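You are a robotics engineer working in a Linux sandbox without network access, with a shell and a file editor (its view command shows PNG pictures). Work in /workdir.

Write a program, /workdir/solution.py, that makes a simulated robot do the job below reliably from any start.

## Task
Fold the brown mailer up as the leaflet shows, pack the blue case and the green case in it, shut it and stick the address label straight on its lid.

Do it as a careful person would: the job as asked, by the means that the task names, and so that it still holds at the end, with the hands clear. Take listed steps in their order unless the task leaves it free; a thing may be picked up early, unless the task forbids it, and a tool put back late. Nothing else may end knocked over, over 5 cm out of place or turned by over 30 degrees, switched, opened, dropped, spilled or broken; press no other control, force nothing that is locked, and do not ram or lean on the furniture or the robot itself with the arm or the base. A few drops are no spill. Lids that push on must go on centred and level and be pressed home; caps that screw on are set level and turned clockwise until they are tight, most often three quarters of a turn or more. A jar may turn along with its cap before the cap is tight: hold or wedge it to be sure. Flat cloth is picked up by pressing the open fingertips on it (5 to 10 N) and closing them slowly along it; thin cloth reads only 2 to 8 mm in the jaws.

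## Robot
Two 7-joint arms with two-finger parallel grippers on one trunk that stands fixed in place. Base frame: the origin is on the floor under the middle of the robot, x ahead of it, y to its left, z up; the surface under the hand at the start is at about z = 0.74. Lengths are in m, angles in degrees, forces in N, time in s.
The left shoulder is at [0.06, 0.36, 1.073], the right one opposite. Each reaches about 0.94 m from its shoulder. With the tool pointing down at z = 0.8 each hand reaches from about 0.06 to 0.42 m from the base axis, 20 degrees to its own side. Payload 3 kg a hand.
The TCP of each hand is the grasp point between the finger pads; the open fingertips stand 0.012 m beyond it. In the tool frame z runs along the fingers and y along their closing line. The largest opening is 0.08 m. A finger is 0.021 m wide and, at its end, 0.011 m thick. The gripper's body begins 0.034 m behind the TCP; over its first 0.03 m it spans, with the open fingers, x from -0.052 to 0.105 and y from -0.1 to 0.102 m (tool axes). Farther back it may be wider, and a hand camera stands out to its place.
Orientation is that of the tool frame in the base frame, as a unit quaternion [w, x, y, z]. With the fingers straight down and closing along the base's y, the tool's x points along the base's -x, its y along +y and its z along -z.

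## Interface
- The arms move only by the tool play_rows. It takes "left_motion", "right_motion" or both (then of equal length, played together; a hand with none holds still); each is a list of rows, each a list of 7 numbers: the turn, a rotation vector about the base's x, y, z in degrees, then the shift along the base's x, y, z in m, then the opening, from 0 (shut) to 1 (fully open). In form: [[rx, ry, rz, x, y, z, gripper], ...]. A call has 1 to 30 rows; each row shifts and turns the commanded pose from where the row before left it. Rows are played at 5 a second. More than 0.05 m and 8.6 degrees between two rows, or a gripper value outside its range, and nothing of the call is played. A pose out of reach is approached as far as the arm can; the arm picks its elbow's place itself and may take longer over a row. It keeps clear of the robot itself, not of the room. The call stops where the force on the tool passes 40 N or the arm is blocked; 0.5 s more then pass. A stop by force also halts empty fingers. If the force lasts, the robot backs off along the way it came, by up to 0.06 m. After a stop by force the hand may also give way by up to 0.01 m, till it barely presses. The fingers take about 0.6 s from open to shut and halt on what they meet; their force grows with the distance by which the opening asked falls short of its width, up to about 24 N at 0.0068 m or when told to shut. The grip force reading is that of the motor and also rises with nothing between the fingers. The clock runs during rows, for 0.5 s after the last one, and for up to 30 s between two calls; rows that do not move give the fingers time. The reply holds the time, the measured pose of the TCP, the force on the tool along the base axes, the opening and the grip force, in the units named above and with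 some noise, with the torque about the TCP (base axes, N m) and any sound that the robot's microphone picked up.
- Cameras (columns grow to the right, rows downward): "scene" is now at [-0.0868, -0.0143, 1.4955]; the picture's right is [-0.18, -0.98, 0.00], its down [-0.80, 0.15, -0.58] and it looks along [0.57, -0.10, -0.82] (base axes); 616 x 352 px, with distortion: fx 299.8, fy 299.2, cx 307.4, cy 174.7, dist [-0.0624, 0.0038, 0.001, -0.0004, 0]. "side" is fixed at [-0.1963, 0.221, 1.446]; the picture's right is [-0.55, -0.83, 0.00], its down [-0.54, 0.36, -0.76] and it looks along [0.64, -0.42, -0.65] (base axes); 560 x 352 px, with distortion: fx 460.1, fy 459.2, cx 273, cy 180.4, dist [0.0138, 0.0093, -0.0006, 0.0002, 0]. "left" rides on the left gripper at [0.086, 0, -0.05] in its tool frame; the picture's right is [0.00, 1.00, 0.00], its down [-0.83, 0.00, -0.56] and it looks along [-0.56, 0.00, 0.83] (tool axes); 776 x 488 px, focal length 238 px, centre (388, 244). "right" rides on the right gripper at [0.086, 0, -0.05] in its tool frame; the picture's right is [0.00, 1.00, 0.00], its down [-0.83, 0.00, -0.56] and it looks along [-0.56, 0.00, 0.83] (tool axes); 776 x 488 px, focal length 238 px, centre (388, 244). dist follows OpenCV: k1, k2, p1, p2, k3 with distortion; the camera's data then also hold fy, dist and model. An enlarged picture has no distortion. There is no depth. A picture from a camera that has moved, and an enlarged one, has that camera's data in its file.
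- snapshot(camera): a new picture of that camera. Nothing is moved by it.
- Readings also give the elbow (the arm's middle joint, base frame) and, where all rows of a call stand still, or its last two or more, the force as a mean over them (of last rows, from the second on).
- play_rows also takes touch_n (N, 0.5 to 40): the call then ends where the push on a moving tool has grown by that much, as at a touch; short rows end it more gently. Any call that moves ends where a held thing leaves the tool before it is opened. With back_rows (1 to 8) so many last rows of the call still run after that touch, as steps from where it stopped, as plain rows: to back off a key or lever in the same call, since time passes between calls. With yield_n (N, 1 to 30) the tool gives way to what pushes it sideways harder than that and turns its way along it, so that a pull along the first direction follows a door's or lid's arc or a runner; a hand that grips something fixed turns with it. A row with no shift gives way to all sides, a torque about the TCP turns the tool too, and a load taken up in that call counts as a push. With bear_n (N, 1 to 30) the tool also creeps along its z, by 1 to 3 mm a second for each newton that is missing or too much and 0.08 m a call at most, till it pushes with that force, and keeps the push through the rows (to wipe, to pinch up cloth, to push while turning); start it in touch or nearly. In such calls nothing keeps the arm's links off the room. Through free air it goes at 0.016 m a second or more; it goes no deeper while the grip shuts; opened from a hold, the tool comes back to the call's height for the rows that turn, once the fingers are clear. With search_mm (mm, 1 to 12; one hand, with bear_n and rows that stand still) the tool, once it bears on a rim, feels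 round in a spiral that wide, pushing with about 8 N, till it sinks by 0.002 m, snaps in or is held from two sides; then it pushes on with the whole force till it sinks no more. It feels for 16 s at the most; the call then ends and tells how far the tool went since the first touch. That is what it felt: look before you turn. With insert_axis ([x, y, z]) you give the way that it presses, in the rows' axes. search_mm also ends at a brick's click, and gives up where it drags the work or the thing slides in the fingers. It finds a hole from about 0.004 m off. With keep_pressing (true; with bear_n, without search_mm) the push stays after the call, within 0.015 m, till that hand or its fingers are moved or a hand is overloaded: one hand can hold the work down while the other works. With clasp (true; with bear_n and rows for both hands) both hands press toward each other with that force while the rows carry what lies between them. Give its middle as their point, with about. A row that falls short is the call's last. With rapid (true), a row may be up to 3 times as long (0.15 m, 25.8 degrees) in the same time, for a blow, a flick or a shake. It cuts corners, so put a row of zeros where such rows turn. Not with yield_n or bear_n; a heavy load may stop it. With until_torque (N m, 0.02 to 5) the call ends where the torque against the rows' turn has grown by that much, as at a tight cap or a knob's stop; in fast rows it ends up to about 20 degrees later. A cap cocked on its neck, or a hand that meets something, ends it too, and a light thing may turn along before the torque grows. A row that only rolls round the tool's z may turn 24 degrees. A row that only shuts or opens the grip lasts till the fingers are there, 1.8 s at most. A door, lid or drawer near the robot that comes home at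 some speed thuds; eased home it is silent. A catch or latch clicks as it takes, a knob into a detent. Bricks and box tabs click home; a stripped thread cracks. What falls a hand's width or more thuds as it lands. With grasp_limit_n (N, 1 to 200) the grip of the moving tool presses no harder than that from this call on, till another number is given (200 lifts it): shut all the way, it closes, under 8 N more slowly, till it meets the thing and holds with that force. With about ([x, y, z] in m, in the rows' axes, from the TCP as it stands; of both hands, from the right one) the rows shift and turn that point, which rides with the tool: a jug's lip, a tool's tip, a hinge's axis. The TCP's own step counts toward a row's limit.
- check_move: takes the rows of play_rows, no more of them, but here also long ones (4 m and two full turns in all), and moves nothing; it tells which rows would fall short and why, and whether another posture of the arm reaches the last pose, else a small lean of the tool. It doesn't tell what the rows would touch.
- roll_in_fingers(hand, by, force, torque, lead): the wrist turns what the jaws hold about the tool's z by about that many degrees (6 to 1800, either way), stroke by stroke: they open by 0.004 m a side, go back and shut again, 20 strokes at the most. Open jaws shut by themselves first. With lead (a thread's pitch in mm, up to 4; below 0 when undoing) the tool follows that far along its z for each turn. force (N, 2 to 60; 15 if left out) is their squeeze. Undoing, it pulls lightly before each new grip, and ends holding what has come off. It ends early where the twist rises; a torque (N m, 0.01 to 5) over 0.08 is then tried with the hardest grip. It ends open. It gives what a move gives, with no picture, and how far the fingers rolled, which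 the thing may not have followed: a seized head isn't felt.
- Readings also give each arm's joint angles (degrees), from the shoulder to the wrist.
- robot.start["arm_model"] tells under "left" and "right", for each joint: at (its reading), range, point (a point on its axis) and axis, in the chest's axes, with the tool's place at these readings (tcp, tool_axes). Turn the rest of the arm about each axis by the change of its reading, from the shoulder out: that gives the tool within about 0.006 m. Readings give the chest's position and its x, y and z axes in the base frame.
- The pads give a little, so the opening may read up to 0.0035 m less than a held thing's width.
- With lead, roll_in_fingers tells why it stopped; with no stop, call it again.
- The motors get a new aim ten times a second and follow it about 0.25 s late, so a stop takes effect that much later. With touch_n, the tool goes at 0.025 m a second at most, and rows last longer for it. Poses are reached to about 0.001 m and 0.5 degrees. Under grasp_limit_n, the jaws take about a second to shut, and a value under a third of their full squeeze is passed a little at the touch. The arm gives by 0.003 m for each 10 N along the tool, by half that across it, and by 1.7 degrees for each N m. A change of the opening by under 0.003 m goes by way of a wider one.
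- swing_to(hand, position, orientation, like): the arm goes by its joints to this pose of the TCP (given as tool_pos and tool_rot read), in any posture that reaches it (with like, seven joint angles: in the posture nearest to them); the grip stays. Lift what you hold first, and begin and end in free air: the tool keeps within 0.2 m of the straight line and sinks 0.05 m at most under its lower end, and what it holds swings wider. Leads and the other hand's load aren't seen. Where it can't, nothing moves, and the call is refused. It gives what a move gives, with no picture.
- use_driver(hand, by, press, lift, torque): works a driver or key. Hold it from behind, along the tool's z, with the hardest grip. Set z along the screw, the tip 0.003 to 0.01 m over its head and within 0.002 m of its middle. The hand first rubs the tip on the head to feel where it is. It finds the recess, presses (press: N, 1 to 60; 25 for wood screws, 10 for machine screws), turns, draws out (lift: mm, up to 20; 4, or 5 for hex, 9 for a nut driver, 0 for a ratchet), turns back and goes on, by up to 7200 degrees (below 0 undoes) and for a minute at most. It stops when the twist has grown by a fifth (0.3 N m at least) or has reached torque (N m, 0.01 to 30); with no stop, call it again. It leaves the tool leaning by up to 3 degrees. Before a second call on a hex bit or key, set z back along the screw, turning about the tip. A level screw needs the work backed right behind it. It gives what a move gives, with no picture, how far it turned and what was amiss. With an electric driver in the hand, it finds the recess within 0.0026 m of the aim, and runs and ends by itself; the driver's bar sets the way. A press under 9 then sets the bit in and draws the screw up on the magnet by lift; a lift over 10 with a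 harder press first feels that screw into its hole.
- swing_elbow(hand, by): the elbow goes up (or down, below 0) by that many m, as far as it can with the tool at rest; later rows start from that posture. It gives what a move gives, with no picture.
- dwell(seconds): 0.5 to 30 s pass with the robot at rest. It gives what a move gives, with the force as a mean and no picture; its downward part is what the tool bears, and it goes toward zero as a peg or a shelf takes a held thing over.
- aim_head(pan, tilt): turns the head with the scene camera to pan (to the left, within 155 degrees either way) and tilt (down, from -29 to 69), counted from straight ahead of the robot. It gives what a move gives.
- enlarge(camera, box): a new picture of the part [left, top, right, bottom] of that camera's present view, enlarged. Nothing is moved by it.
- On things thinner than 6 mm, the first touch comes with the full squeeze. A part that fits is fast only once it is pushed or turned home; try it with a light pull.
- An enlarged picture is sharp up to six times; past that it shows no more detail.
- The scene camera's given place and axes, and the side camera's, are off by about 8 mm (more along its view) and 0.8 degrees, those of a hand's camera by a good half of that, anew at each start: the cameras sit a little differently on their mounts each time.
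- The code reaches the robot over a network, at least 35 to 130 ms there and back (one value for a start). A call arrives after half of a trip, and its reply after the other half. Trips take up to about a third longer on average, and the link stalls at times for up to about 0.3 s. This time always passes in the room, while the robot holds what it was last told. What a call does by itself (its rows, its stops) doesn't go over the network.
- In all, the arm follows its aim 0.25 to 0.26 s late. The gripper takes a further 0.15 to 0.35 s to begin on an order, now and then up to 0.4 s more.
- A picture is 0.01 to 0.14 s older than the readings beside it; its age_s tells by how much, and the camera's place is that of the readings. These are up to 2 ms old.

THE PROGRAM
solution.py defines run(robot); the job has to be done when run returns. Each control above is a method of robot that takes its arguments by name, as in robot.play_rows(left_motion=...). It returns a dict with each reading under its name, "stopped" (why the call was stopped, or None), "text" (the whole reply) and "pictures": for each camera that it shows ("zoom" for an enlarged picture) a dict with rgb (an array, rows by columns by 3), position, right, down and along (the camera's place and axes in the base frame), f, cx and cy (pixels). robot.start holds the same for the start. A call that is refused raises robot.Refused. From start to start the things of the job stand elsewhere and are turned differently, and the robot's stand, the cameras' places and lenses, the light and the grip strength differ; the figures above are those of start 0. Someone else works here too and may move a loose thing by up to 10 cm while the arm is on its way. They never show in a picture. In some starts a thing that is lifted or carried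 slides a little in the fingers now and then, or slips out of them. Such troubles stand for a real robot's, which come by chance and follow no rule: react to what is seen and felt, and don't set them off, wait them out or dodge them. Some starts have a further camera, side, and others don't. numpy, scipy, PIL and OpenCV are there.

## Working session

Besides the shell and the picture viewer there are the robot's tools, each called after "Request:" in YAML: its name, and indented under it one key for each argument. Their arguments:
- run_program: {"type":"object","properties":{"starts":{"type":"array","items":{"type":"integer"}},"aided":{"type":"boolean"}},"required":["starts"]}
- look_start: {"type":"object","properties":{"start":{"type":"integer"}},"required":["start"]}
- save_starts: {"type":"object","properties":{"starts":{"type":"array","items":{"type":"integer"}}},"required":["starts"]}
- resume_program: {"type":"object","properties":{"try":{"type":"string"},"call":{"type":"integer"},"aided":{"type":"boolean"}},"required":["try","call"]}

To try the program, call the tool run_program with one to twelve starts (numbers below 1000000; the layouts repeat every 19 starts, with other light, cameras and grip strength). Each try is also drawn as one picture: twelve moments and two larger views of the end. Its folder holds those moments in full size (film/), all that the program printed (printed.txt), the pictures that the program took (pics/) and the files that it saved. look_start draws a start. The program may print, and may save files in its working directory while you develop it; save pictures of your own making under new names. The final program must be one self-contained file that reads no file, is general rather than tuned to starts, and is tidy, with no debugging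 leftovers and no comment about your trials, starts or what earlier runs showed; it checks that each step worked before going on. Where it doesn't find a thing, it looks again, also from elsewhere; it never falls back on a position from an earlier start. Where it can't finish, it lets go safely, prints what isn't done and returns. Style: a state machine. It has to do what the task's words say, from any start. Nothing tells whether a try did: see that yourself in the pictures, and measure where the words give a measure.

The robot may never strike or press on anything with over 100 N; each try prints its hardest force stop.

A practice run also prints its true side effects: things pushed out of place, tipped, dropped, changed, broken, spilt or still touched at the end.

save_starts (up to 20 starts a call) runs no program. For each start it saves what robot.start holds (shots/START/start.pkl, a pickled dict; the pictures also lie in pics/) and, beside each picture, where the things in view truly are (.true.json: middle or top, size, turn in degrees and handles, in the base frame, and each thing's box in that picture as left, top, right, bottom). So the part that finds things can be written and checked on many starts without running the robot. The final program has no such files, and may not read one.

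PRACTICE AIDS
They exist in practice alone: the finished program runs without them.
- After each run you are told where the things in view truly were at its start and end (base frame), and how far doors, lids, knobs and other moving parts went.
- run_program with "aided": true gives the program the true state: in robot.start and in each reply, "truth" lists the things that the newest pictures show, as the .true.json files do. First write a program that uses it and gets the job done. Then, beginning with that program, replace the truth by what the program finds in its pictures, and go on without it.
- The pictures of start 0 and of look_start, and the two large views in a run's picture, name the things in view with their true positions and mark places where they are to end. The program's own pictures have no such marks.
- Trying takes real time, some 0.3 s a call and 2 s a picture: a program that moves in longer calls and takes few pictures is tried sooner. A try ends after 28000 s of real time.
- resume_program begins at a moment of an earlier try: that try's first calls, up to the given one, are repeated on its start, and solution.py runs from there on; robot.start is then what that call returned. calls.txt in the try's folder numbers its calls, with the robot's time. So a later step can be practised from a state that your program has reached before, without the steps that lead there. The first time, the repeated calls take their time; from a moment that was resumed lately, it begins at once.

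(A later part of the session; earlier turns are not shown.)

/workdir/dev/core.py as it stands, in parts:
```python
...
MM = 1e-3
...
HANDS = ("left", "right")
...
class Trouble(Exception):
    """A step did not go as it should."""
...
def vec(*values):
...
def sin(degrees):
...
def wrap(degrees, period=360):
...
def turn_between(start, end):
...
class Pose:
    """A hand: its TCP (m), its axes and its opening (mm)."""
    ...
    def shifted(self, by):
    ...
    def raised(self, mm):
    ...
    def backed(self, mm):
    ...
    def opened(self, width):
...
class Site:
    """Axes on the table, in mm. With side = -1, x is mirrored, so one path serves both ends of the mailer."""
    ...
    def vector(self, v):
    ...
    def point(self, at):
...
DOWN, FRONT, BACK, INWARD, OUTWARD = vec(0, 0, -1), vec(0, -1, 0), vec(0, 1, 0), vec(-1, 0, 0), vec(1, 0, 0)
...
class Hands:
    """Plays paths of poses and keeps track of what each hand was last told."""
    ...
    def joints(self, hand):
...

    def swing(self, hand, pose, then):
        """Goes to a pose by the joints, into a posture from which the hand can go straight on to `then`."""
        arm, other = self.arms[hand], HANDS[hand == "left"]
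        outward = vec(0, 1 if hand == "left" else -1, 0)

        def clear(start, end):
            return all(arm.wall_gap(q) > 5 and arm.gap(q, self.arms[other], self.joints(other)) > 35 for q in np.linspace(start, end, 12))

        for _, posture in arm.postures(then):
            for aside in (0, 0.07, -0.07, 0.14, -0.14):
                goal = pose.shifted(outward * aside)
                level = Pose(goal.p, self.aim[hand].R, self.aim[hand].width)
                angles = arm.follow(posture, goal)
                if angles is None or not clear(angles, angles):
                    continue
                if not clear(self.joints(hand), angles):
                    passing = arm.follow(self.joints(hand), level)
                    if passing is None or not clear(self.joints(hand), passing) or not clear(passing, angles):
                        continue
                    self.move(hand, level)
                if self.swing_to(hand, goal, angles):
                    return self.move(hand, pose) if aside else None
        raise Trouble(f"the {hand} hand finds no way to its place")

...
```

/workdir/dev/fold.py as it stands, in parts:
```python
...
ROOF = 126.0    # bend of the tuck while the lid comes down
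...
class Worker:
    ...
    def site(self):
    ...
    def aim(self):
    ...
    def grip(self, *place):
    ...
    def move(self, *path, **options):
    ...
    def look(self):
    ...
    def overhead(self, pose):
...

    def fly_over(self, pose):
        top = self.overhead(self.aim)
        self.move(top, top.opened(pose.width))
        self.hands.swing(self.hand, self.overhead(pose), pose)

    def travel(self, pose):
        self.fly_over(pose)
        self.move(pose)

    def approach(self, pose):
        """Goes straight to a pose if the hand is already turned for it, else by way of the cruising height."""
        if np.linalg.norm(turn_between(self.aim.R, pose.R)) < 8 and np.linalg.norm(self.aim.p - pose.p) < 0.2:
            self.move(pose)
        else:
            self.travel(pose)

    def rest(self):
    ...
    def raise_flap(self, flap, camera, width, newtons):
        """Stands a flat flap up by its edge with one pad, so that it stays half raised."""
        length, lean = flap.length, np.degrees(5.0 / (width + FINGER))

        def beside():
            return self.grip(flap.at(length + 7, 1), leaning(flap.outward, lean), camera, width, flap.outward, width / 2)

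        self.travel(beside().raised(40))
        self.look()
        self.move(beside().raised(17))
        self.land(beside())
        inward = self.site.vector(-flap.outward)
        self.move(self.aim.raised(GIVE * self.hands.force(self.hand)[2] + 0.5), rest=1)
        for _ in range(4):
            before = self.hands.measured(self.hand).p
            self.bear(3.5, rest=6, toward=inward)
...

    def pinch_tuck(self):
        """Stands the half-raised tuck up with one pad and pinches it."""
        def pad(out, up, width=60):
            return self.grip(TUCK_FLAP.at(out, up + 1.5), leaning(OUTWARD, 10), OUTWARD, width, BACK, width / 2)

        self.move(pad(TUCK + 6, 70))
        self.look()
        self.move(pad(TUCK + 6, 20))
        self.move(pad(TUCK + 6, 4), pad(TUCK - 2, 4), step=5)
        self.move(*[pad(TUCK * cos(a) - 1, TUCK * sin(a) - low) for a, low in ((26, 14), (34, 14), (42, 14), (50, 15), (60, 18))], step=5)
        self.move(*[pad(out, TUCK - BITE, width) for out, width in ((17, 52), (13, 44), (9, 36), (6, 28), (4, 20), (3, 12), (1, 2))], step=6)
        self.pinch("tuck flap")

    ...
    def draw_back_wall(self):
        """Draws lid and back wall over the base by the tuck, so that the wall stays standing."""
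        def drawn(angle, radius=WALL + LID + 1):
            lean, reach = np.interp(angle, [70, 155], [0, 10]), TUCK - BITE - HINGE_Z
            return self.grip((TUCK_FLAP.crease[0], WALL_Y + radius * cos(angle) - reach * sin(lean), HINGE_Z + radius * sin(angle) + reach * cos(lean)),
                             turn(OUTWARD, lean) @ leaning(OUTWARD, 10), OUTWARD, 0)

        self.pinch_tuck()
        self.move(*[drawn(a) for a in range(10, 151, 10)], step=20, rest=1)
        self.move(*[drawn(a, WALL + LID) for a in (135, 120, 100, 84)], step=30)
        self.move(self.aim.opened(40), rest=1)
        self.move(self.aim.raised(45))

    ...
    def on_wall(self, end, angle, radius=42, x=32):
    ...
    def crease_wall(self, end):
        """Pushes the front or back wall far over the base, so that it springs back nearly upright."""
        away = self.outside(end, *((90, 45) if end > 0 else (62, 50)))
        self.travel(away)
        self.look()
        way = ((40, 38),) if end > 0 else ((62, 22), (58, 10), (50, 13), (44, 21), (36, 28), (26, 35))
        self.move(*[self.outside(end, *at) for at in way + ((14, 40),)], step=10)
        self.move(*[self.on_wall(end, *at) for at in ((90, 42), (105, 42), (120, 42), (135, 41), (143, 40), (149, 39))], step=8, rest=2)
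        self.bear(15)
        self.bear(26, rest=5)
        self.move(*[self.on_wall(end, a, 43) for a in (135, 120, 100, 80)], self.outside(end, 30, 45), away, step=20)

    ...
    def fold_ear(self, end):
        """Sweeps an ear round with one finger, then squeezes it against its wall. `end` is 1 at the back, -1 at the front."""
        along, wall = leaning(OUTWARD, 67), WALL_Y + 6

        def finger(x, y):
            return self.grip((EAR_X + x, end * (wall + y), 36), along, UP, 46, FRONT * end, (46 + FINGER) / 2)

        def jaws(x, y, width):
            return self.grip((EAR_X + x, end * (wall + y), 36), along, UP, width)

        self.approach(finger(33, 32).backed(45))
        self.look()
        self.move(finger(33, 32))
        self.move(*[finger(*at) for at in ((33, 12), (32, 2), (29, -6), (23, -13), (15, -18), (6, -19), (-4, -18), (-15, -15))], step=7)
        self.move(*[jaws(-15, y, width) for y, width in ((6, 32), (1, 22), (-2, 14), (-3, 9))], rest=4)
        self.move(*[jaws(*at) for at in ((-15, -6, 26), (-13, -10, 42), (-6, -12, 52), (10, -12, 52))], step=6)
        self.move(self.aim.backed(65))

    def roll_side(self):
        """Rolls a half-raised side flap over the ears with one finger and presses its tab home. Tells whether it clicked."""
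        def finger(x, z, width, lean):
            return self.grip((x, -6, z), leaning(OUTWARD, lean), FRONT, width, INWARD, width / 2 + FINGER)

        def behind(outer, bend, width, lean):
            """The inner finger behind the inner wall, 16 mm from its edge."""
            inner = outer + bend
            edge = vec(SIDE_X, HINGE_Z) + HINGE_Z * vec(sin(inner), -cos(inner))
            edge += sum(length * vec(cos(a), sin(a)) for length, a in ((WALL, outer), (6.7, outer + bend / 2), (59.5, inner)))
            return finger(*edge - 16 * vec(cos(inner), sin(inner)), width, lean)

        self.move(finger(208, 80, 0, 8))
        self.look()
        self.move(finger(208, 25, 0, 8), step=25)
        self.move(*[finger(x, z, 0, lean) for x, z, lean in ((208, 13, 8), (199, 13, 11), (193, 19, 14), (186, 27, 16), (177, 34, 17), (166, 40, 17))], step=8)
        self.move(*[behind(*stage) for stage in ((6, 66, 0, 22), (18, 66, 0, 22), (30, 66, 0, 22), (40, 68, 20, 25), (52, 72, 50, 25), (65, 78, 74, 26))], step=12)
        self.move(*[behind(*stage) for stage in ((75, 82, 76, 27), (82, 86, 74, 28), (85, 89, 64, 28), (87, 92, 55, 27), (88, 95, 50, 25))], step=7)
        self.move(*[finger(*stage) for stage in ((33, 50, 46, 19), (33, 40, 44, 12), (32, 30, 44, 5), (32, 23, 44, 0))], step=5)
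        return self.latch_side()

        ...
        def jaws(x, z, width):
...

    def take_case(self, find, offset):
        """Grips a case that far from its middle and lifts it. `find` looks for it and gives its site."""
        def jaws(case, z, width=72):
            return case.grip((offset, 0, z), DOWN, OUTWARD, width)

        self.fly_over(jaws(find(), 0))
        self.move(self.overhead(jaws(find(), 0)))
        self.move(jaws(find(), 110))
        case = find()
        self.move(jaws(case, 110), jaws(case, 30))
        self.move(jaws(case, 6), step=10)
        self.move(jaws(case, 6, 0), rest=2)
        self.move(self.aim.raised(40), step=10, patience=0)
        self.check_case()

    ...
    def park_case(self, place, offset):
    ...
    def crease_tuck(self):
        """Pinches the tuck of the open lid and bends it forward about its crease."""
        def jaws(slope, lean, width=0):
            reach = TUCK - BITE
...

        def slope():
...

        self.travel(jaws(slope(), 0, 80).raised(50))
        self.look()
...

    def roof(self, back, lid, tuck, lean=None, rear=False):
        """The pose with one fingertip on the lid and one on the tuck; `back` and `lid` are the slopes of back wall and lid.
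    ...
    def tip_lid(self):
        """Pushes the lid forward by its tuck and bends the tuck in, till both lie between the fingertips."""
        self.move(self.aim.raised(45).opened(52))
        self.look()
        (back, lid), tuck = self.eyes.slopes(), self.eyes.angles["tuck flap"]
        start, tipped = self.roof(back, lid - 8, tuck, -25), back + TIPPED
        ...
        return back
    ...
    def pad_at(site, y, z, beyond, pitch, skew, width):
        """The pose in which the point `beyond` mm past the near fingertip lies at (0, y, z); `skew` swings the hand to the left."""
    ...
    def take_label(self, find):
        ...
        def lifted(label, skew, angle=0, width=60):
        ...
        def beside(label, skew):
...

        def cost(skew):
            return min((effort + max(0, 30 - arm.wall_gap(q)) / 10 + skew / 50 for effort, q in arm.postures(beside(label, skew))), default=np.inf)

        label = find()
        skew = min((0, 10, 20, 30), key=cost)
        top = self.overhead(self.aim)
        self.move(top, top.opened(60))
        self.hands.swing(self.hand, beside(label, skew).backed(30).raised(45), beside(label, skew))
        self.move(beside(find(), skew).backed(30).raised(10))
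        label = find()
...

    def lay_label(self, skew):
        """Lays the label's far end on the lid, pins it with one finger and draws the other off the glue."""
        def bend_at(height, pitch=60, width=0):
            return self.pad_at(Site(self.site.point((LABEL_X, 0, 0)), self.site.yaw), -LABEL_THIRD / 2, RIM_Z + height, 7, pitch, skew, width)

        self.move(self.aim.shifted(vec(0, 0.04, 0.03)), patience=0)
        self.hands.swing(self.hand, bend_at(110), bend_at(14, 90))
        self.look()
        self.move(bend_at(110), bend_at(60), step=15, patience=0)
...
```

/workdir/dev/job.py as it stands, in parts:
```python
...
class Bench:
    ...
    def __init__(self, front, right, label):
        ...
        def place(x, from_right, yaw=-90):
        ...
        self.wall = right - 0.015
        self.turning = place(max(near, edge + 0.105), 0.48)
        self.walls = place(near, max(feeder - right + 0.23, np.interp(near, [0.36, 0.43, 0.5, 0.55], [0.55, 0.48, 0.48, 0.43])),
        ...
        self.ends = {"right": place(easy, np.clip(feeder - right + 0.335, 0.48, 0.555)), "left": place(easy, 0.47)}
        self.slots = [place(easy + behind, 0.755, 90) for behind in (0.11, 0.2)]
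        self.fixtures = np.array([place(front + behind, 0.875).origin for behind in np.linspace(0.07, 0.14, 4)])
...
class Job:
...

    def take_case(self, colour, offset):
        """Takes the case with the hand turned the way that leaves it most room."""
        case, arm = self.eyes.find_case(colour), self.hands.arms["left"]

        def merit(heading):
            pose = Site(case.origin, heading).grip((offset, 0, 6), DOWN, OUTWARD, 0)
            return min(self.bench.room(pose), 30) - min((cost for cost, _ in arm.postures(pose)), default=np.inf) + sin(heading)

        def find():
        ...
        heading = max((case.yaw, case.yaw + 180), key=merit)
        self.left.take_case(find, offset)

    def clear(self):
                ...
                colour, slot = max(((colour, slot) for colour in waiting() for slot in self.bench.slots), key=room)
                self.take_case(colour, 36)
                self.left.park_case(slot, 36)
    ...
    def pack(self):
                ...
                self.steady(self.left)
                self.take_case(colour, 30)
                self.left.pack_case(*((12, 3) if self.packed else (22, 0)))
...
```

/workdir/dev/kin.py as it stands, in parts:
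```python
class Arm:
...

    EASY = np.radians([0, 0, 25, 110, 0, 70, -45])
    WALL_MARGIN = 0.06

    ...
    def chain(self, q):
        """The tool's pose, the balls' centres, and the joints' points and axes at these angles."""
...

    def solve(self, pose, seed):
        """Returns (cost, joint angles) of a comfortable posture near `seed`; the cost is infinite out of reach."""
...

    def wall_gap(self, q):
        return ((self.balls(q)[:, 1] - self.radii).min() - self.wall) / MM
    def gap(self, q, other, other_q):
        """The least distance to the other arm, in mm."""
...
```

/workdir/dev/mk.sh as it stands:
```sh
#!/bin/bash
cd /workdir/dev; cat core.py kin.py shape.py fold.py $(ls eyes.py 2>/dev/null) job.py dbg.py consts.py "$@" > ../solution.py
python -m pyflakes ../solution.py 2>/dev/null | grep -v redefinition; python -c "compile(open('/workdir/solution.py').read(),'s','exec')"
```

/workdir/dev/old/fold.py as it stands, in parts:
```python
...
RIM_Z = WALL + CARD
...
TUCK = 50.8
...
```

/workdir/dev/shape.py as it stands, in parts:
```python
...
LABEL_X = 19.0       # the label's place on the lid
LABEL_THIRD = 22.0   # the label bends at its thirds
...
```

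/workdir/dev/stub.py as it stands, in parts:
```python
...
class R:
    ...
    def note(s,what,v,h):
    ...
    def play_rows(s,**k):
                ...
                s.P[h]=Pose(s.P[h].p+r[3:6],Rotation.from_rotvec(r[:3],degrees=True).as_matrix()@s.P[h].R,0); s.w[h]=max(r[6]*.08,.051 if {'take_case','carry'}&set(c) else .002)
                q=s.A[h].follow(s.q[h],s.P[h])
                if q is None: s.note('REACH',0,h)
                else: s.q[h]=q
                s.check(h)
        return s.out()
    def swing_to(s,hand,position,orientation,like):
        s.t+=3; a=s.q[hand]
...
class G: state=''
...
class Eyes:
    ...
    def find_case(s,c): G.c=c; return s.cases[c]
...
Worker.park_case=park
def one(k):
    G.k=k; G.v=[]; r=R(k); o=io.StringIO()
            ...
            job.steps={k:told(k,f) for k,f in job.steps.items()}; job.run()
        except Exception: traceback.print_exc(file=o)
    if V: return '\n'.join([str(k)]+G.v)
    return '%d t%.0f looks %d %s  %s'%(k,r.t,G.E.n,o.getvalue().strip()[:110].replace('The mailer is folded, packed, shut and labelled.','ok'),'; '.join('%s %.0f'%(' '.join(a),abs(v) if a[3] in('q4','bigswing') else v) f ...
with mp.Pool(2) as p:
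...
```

```bash
cd /workdir/dev; python - <<'EOF'
s=open('kin.py').read()
i=s.index('    def solve('); j=s.index('    def wall_gap')
s=s[:i]+'''    def discomfort(self, q, balls):
        """How far a posture is from the easy one, and how near to the joints' limits and to the wall."""
        return (self.WEIGHTS * (q - self.EASY), 3 * np.maximum(0, self.MARGINS - np.minimum(q - self.low, self.high - q)),
                15 * np.maximum(0, self.wall + self.WALL_MARGIN + self.radii - balls[:, 1]) * (self.links < 7))

    def strain(self, q):
        return np.sum(np.concatenate(self.discomfort(q, self.balls(q))) ** 2)

    def solve(self, pose, seed):
        """A comfortable posture near `seed` that reaches the pose, or None."""
        moved = np.arange(7) < self.links[:, None]

        def residuals(q):
            tool, balls, _, _ = self.chain(q)
            return np.concatenate([(tool.p - pose.p) * 300, np.radians(turn_between(pose.R, tool.R)) * 60, [q[2] - seed[2]], *self.discomfort(q, balls)])

        def slopes(q):
            tool, balls, points, axes = self.chain(q)
            _, crowded, walled = self.discomfort(q, balls)
            sideways = np.cross(axes, balls[:, None] - points)[..., 1] * moved * (walled > 0)[:, None]
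            return np.vstack([np.cross(axes, tool.p - points).T * 300, axes.T * 60, np.eye(7)[2], np.diag(self.WEIGHTS),
                              3 * np.diag((crowded > 0) * np.sign(2 * q - self.low - self.high)), -15 * sideways])

        fit = least_squares(residuals, np.clip(seed, self.low + 0.07, self.high - 0.07), slopes,
                            bounds=(self.low + 0.06, self.high - 0.06), max_nfev=40, ftol=1e-3)
        return fit.x if np.linalg.norm(fit.fun[:6]) < 0.5 else None

    def follow(self, q, path):
        """The postures on the way from pose to pose with the least motion, or None if the arm can't follow."""
        way = [q]
        for pose in path:
            for _ in range(60):
                tool, _, points, axes = self.chain(way[-1])
                error = np.r_[pose.p - tool.p, np.radians(turn_between(tool.R, pose.R)) / 4]
                size = np.linalg.norm(error)
                if size < 2 * MM:
                    break
                slopes = np.vstack([np.cross(axes, tool.p - points).T, axes.T / 4])
                way.append(np.clip(way[-1] + np.linalg.pinv(slopes) @ error * min(1, 0.025 / size), self.low + 0.05, self.high - 0.05))
            else:
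                return None
        return way

    def postures(self, path):
        """The postures in which to begin a path, each after the worst strain on the way, the best first."""
        found = []
        for key in {1, len(path) // 2, len(path) - 1} if len(path) > 1 else {0}:
            for elbow, twist, roll in ((0, 0, -140), (-10, 0, -45), (30, 0, -45), (0, 0, 60), (10, 110, -45), (10, -70, -140)):
                q = self.solve(path[key], np.radians([20, 20, elbow, 110, twist, 55, roll]))
                before = q is not None and self.follow(q, path[:key][::-1])
                after = before and self.follow(q, path[key + 1:])
                if after:
                    found.append((max(self.strain(passed) for passed in before + after), before[-1]))
        return sorted(found, key=lambda posture: posture[0])

    def effort(self, path):
        return min((strain for strain, _ in self.postures(path)), default=np.inf)

'''+s[j:]
s=s.replace('''    EASY = np.radians([0, 0, 25, 110, 0, 70, -45])
''','''    EASY = np.radians([0, 0, 15, 110, 0, 70, -45])
    WEIGHTS = vec(0.15, 0.1, 0.3, 0, 0.2, 0.1, 0.1)
    MARGINS = np.radians([25, 25, 25, 15, 25, 25, 25])
''')
open('kin.py','w').write(s)
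s=open('core.py').read()
i=s.index('    def swing(self'); j=s.index('    def swing_to')
s=s[:i]+'''    def swing(self, hand, pose, *later):
        """Goes to a pose by the joints, into a posture from which the hand can go straight on through the later poses."""
        arm, other = self.arms[hand], HANDS[hand == "left"]
        outward, now = vec(0, 1 if hand == "left" else -1, 0), self.joints(hand)
        room = min(5, arm.wall_gap(now) - 5), min(35, arm.gap(now, self.arms[other], self.joints(other)) - 5)

        def clear(way):
            return way is not None and all(arm.wall_gap(q) > room[0] and arm.gap(q, self.arms[other], self.joints(other)) > room[1] for q in way)

        for _, posture in arm.postures([pose, *later]):
            for aside in (0, 0.07, -0.07, 0.14, -0.14):
                goal = pose.shifted(outward * aside)
                level = Pose(goal.p, self.aim[hand].R, self.aim[hand].width)
                last_leg = arm.follow(posture, [goal])
                if not clear(last_leg):
                    continue
                if not clear(np.linspace(now, last_leg[-1], 12)):
                    first_leg = arm.follow(now, [level])
                    if not clear(first_leg) or not clear(np.linspace(first_leg[-1], last_leg[-1], 12)):
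                        continue
                    self.move(hand, level)
                    now = self.joints(hand)
                if self.swing_to(hand, goal, last_leg[-1]):
                    return self.move(hand, pose) if aside else None
        raise Trouble(f"the {hand} hand finds no way to its place")

'''+s[j:]
open('core.py','w').write(s)

s=open('fold.py').read()
def rep(a,b):
    global s
    assert s.count(a)==1,(s.count(a),a); s=s.replace(a,b)
rep('''    def fly_over(self, pose):
        top = self.overhead(self.aim)
        self.move(top, top.opened(pose.width))
        self.hands.swing(self.hand, self.overhead(pose), pose)

    def travel(self, pose):
        self.fly_over(pose)
        self.move(pose)

    def approach(self, pose):''','''    def rise(self, width):
        top = self.overhead(self.aim)
        self.move(top, top.opened(width))

    def fly_over(self, pose, *later):
        """Goes to the cruising height over a pose, in a posture that suits the later poses too."""
        self.rise(pose.width)
        self.hands.swing(self.hand, self.overhead(pose), pose, *later, self.overhead((pose, *later)[-1]))

    def travel(self, pose, *later):
        self.fly_over(pose, *later)
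        self.move(pose)

    def approach(self, pose, *later):''')
rep('''        else:
            self.travel(pose)''','''        else:
            self.travel(pose, *later)''')
rep("self.travel(beside().raised(40))","self.travel(beside().raised(40), beside(), beside().raised(length).shifted(self.site.vector(-flap.outward) * length * MM))")
rep('''    def pinch_tuck(self):''','''    def pinch_tuck(self, *later):''')
rep("self.move(pad(TUCK + 6, 70))","self.travel(pad(TUCK + 6, 70), pad(TUCK + 6, 4), *later)")
rep("self.pinch_tuck()","self.pinch_tuck(drawn(80), drawn(150), drawn(84))")
rep('''        self.travel(away)
        self.look()
        way =''','''        self.travel(away, self.on_wall(end, 149, 39), away)
        self.look()
        way =''')
rep("self.approach(finger(33, 32).backed(45))","self.approach(finger(33, 32).backed(45), jaws(-15, -2 * wall, 46), jaws(0, -2 * wall - 60, 46))")
rep("self.move(finger(208, 80, 0, 8))","self.travel(finger(208, 80, 0, 8), finger(208, 13, 0, 8), behind(65, 78, 74, 26), finger(32, 23, 44, 0))")
rep('''    def take_case(self, find, offset):
        """Grips a case that far from its middle and lifts it. `find` looks for it and gives its site."""''','''    def take_case(self, find, offset, *later):
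        """Grips a case that far from its middle and lifts it. `find` looks for it and gives its site."""''')
rep("self.fly_over(jaws(find(), 0))","self.fly_over(jaws(find(), 0), *later)")
rep("self.travel(jaws(slope(), 0, 80).raised(50))","self.travel(jaws(slope(), 0, 80).raised(50), jaws(56, 66), jaws(78, 38))")
rep('''        self.move(self.aim.raised(45).opened(52))
        self.look()
''','''        self.travel(self.roof(85, 90, 45, -25).raised(70), self.roof(85, 115, 110), self.roof(85, 155, ROOF), self.roof(85, 178, 90, -12, True))
        self.look()
''')
rep('''        def cost(skew):
            return min((effort + max(0, 30 - arm.wall_gap(q)) / 10 + skew / 50 for effort, q in arm.postures(beside(label, skew))), default=np.inf)

        label = find()
        skew = min((0, 10, 20, 30), key=cost)
        top = self.overhead(self.aim)
        self.move(top, top.opened(60))
        self.hands.swing(self.hand, beside(label, skew).backed(30).raised(45), beside(label, skew))
''','''        def way(skew):
            return [beside(label, skew).backed(30).raised(45), beside(label, skew), lifted(label, skew).raised(90)]

        label = find()
        skew = min((0, 10, 20, 30), key=lambda skew: arm.effort(way(skew)) + arm.effort(self.label_way(skew)) + skew / 100)
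        self.rise(60)
        self.hands.swing(self.hand, *way(skew))
''')
rep('''    def lay_label(self, skew):
        """Lays the label's far end on the lid, pins it with one finger and draws the other off the glue."""
        def bend_at(height, pitch=60, width=0):
            return self.pad_at(Site(self.site.point((LABEL_X, 0, 0)), self.site.yaw), -LABEL_THIRD / 2, RIM_Z + height, 7, pitch, skew, width)

        self.move(self.aim.shifted(vec(0, 0.04, 0.03)), patience=0)
        self.hands.swing(self.hand, bend_at(110), bend_at(14, 90))
''','''    def over_lid(self, skew, height, pitch=60, width=0):
        """The pose in which the held label's bend is that high over its place on the lid."""
        return self.pad_at(Site(self.site.point((LABEL_X, 0, 0)), self.site.yaw), -LABEL_THIRD / 2, RIM_Z + height, 7, pitch, skew, width)

    def label_way(self, skew):
        return [self.over_lid(skew, *stage) for stage in ((110, 60), (25, 60), (14, 110), (180, 110))]

    def lay_label(self, skew):
        """Lays the label's far end on the lid, pins it with one finger and draws the other off the glue."""
        bend_at = partial(self.over_lid, skew)
        self.move(self.aim.shifted(vec(0, 0.04, 0.03)), patience=0)
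        self.hands.swing(self.hand, *self.label_way(skew))
''')
open('fold.py','w').write(s)

s=open('job.py').read()
rep('''    def take_case(self, colour, offset):
        """Takes the case with the hand turned the way that leaves it most room."""
        case, arm = self.eyes.find_case(colour), self.hands.arms["left"]

        def merit(heading):
            pose = Site(case.origin, heading).grip((offset, 0, 6), DOWN, OUTWARD, 0)
            return min(self.bench.room(pose), 30) - min((cost for cost, _ in arm.postures(pose)), default=np.inf) + sin(heading)
''','''    def take_case(self, colour, offset, goal):
        """Takes the case with the hand turned the way that leaves it room and lets it go on to the goal."""
        case, arm = self.eyes.find_case(colour), self.hands.arms["left"]
        later = goal.grip((offset, 0, 60), DOWN, OUTWARD, 0)

        def merit(heading):
            pose = Site(case.origin, heading).grip((offset, 0, 6), DOWN, OUTWARD, 0)
            return min(self.bench.room(pose), 12) - arm.effort([pose, later]) + sin(heading)
''')
rep("self.left.take_case(find, offset)","self.left.take_case(find, offset, later)")
rep("self.take_case(colour, 36)","self.take_case(colour, 36, slot)")
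rep("self.take_case(colour, 30)","self.take_case(colour, 30, self.left.site)")
rep("[place(easy + behind, 0.755, 90) for behind in (0.11, 0.2)]","[place(max(easy + 0.11, front + 0.19) + behind, 0.755, 90) for behind in (0, 0.09)]")
open('job.py','w').write(s)
s=open('stub.py').read()
rep('''q=s.A[h].follow(s.q[h],s.P[h])
                if q is None: s.note('REACH',0,h)
                else: s.q[h]=q''','''q=s.A[h].follow(s.q[h],[s.P[h]])
                if q is None: s.note('REACH',0,h)
                else: s.q[h]=q[-1]''')
open('stub.py','w').write(s)
EOF
time python stub.py "range(19)" | cut -c1-420
```

```text
0 t141 looks 6 Trouble turning the blank toward the robot: the left hand finds no way to its place
Trouble turning the blank   
1 t131 looks 6 Trouble turning the blank toward the robot: the left hand finds no way to its place
Trouble turning the blank   
2 t744 looks 59 ok  RIGHT_EA r fold_ear q4 171; LEFT_EAR l fold_ear q4 169; LEFT_WIN l rise REACH 0; LABEL r lay_label bigswing 137
3 t131 looks 6 Trouble turning the blank toward the robot: the left hand finds no way to its place
Trouble turning the blank   
4 t732 looks 57 ok  TUCK_FLA l hold q4 167; FRONT_WA l rise q4 167; FRONT_WA l drag q4 169; RIGHT_EA r fold_ear q4 171; LEFT_EAR l fold_ear q4 169
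5 t287 looks 21 Trouble folding the right ears in: the right hand finds no way to its place
Trouble folding the right ears in:  
6 t727 looks 57 ok  
7 t790 looks 63 ok  RIGHT_EA r fold_ear q4 170
8 t714 looks 55 ok  RIGHT_EA r fold_ear q4 167; LABEL r lay_label bigswing 144
9 t136 looks 6 Trouble turning the blank toward the robot: the left hand finds no way to its place
Trouble turning the blank   
10 t727 looks 57 ok  
11 t737 looks 59 ok  
12 t137 looks 6 Trouble turning the blank toward the robot: the left hand finds no way to its place
Trouble turning the blank   
13 t757 looks 61 ok  
14 t758 looks 59 ok  ARRANGE r drag q4 170; FRONT_FL r raise_flap q4 167; BACK_WAL r draw_back_wall q4 166; RIGHT_EA r fold_ear q4 169; LABEL r lay_label bigswing 149
15 t54 looks 0 Trouble clearing the cases off the work place: the left hand finds no way to its place
Trouble clearing the ca  
16 t740 looks 57 ok  
17 t113 looks 4 Trouble turning the blank toward the robot: the left hand finds no way to its place
Trouble turning the blank   
18 t721 looks 57 ok  RIGHT_EA r fold_ear q4 168; LABEL r lay_label bigswing 137
real	5m11.710s
user	9m53.762s
sys	0m0.358s
```

```bash
cd /workdir/dev; python - <<'EOF'
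def rep(a,b):
    global s
    assert s.count(a)==1,(s.count(a),a); s=s.replace(a,b)
s=open('core.py').read()
rep('''        def clear(way):
            return way is not None and all(arm.wall_gap(q) > room[0] and arm.gap(q, self.arms[other], self.joints(other)) > room[1] for q in way)
''','''        def clear(way, gap=room[1]):
            return way is not None and all(arm.wall_gap(q) > room[0] and arm.gap(q, self.arms[other], self.joints(other)) > gap for q in way)
''')
rep("if not clear(last_leg):","if not clear(last_leg, 0):")
rep("if not clear(first_leg) or","if not clear(first_leg, 0) or")
rep("(0, 0.07, -0.07, 0.14, -0.14)","(0, 0.07, -0.07, 0.14, -0.14, 0.21)")
open('core.py','w').write(s)
s=open('fold.py').read()
rep('''        self.approach(finger(33, 32).backed(45), jaws(-15, -2 * wall, 46), jaws(0, -2 * wall - 60, 46))
        self.look()
''','''        self.approach(jaws(33, -wall, 46).backed(45), finger(33, 32), jaws(-15, 0, 46))
        self.move(finger(33, 32).backed(45))
        self.look()
''')
rep('''step=6)
        self.move(self.aim.backed(65))

    def roll_side''','''step=6)
        self.move(self.aim.backed(65), jaws(33, -wall, 46).backed(45))

    def roll_side''')
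open('fold.py','w').write(s)
s=open('stub.py').read()
rep("def one(k):",'''_sw=Hands.swing
def sw(s,hand,*path):
    try: return _sw(s,hand,*path)
    except Trouble:
        a=s.arms[hand]; o=HANDS[hand=='left']; P=a.postures(list(path)); G.v.append('   NOWAY %s %s now %s'%(hand,[p.p.round(3) for p in path],np.degrees(s.joints(hand)).round())+''.join('\\n      %.1f %s gap %.0f wall %.0f'%(c,np.degrees(q).round(),a.gap(q,s.arms[o],s.joints(o)),a.wall_gap(q)) for c,q in P[:3])); raise KeyboardInterrupt
Hands.swing=sw
def one(k):''')
rep("        except Exception: traceback","        except KeyboardInterrupt: print('NOWAY',G.state,G.v[-1])\n        except Exception: traceback")
rep(".strip()[:110]",".strip()[:600]")
open('stub.py','w').write(s)
EOF
time python stub.py "[15,0,5,1,9,3]" | cut -c1-420
```

```text
15 t9 looks 0 NOWAY CLEAR    NOWAY left [array([0.45 , 0.092, 0.992]), array([0.45 , 0.092, 0.752]), array([0.65 , 0.189, 0.812]), array([0.65 , 0.189, 0.992])] now [ -7. -28.  10. 154.   6.  54. -47.]  
0 t783 looks 61 ok  ARRANGE r drag q4 168; TUCK_FLA l hold q4 167; FRONT_WA l rise q4 167; FRONT_WA l drag q4 167; LABEL r take_label bigswing 150
5 t717 looks 55 ok  
1 t768 looks 61 ok  
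9 t787 looks 61 ok  ARRANGE r drag q4 169; ARRANGE r drag REACH 0; FRONT_FL r raise_flap q4 171; TUCK_FLA r rise q4 169; BACK_WAL r draw_back_wall q4 169; LABEL r lay_label bigswing 278
3 t702 looks 61 NOWAY LABEL    NOWAY right [array([ 0.472, -0.447,  0.894]), array([ 0.487, -0.443,  0.823]), array([ 0.492, -0.439,  0.917])] now [-34. -12.  68. 134.  20.  62. -69.]
      1.6 [ 16.  -2. -22. 154.  99.  11. -46.] gap 474 wall 1
      1.6 [ 21.  -2. -27. 154.  99.  10. -46.] gap 475 wall 1
      1.6 [ 12.  -2. -18. 154.  99.  11. -46.] gap 473 wall 1  
real	2m54.819s
user	4m44.682s
sys	0m0.244s
```

```bash
cd /workdir/dev; python - <<'EOF'
def rep(a,b):
    global s
    assert s.count(a)==1,(s.count(a),a); s=s.replace(a,b)
s=open('core.py').read()
rep("room = min(5, arm.wall_gap(now) - 5)","room = min(-3, arm.wall_gap(now) - 5)")
open('core.py','w').write(s)
s=open('fold.py').read()
rep("min((0, 10, 20, 30), key","min((0, 10, 20, 30, 40), key")
open('fold.py','w').write(s)
s=open('job.py').read()
i=s.index('    def take_case('); j=s.index('    def clear(')
s=s[:i]+'''    def take_case(self, colour, offsets, goal):
        """Takes the case in a grip that leaves the hand room and lets it go on to the goal. Returns the grip's offset."""
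        case, arm = self.eyes.find_case(colour), self.hands.arms["left"]

        def way(heading, offset):
            pose, later = (site.grip((offset, 0, z), DOWN, OUTWARD, 0) for site, z in ((Site(case.origin, heading), 6), (goal, 60)))
            return [self.left.overhead(pose), pose, later, self.left.overhead(later)]

        def find():
            seen = self.eyes.find_case(colour)
            return Site(seen.origin, heading + wrap(seen.yaw - heading, 180))

        grips = [(heading, offset) for heading in (case.yaw, case.yaw + 180) for offset in offsets]
        for heading, offset in sorted(grips, key=lambda grip: abs(grip[1]) / 20 - min(self.bench.room(way(*grip)[1]), 20) - 2 * sin(grip[0])):
            if arm.postures(way(heading, offset)):
                self.left.take_case(find, offset, way(heading, offset)[2])
                return offset
        raise Trouble(f"the {colour} case is out of reach")

'''+s[j:]
rep('''                self.take_case(colour, 36, slot)
                self.left.park_case(slot, 36)
''','''                self.left.park_case(slot, self.take_case(colour, (0, -36, 36), slot))
''')
rep("self.take_case(colour, 30, self.left.site)","self.take_case(colour, (30,), Site(self.eyes.site.origin, self.eyes.site.yaw + 180))")
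rep("self.turning = place(max(near, edge + 0.105), 0.48)","self.turning = place(max(near, edge + 0.105), np.interp(near, [0.36, 0.43], [0.53, 0.48]))")
open('job.py','w').write(s)
EOF
sed -i 's/self.take_case(colour, (30,), Site(self.eyes.site.origin, self.eyes.site.yaw + 180))/self.take_case(colour, (30,), self.left.site)/' job.py
sed -i 's/^python -m pyflakes.*; python/python/' mk.sh; ./mk.sh; (python stub.py "[15,3,9,12,17,16,4,13]" > /tmp/stub.txt 2>&1 &)
```

```text
(no output)
```

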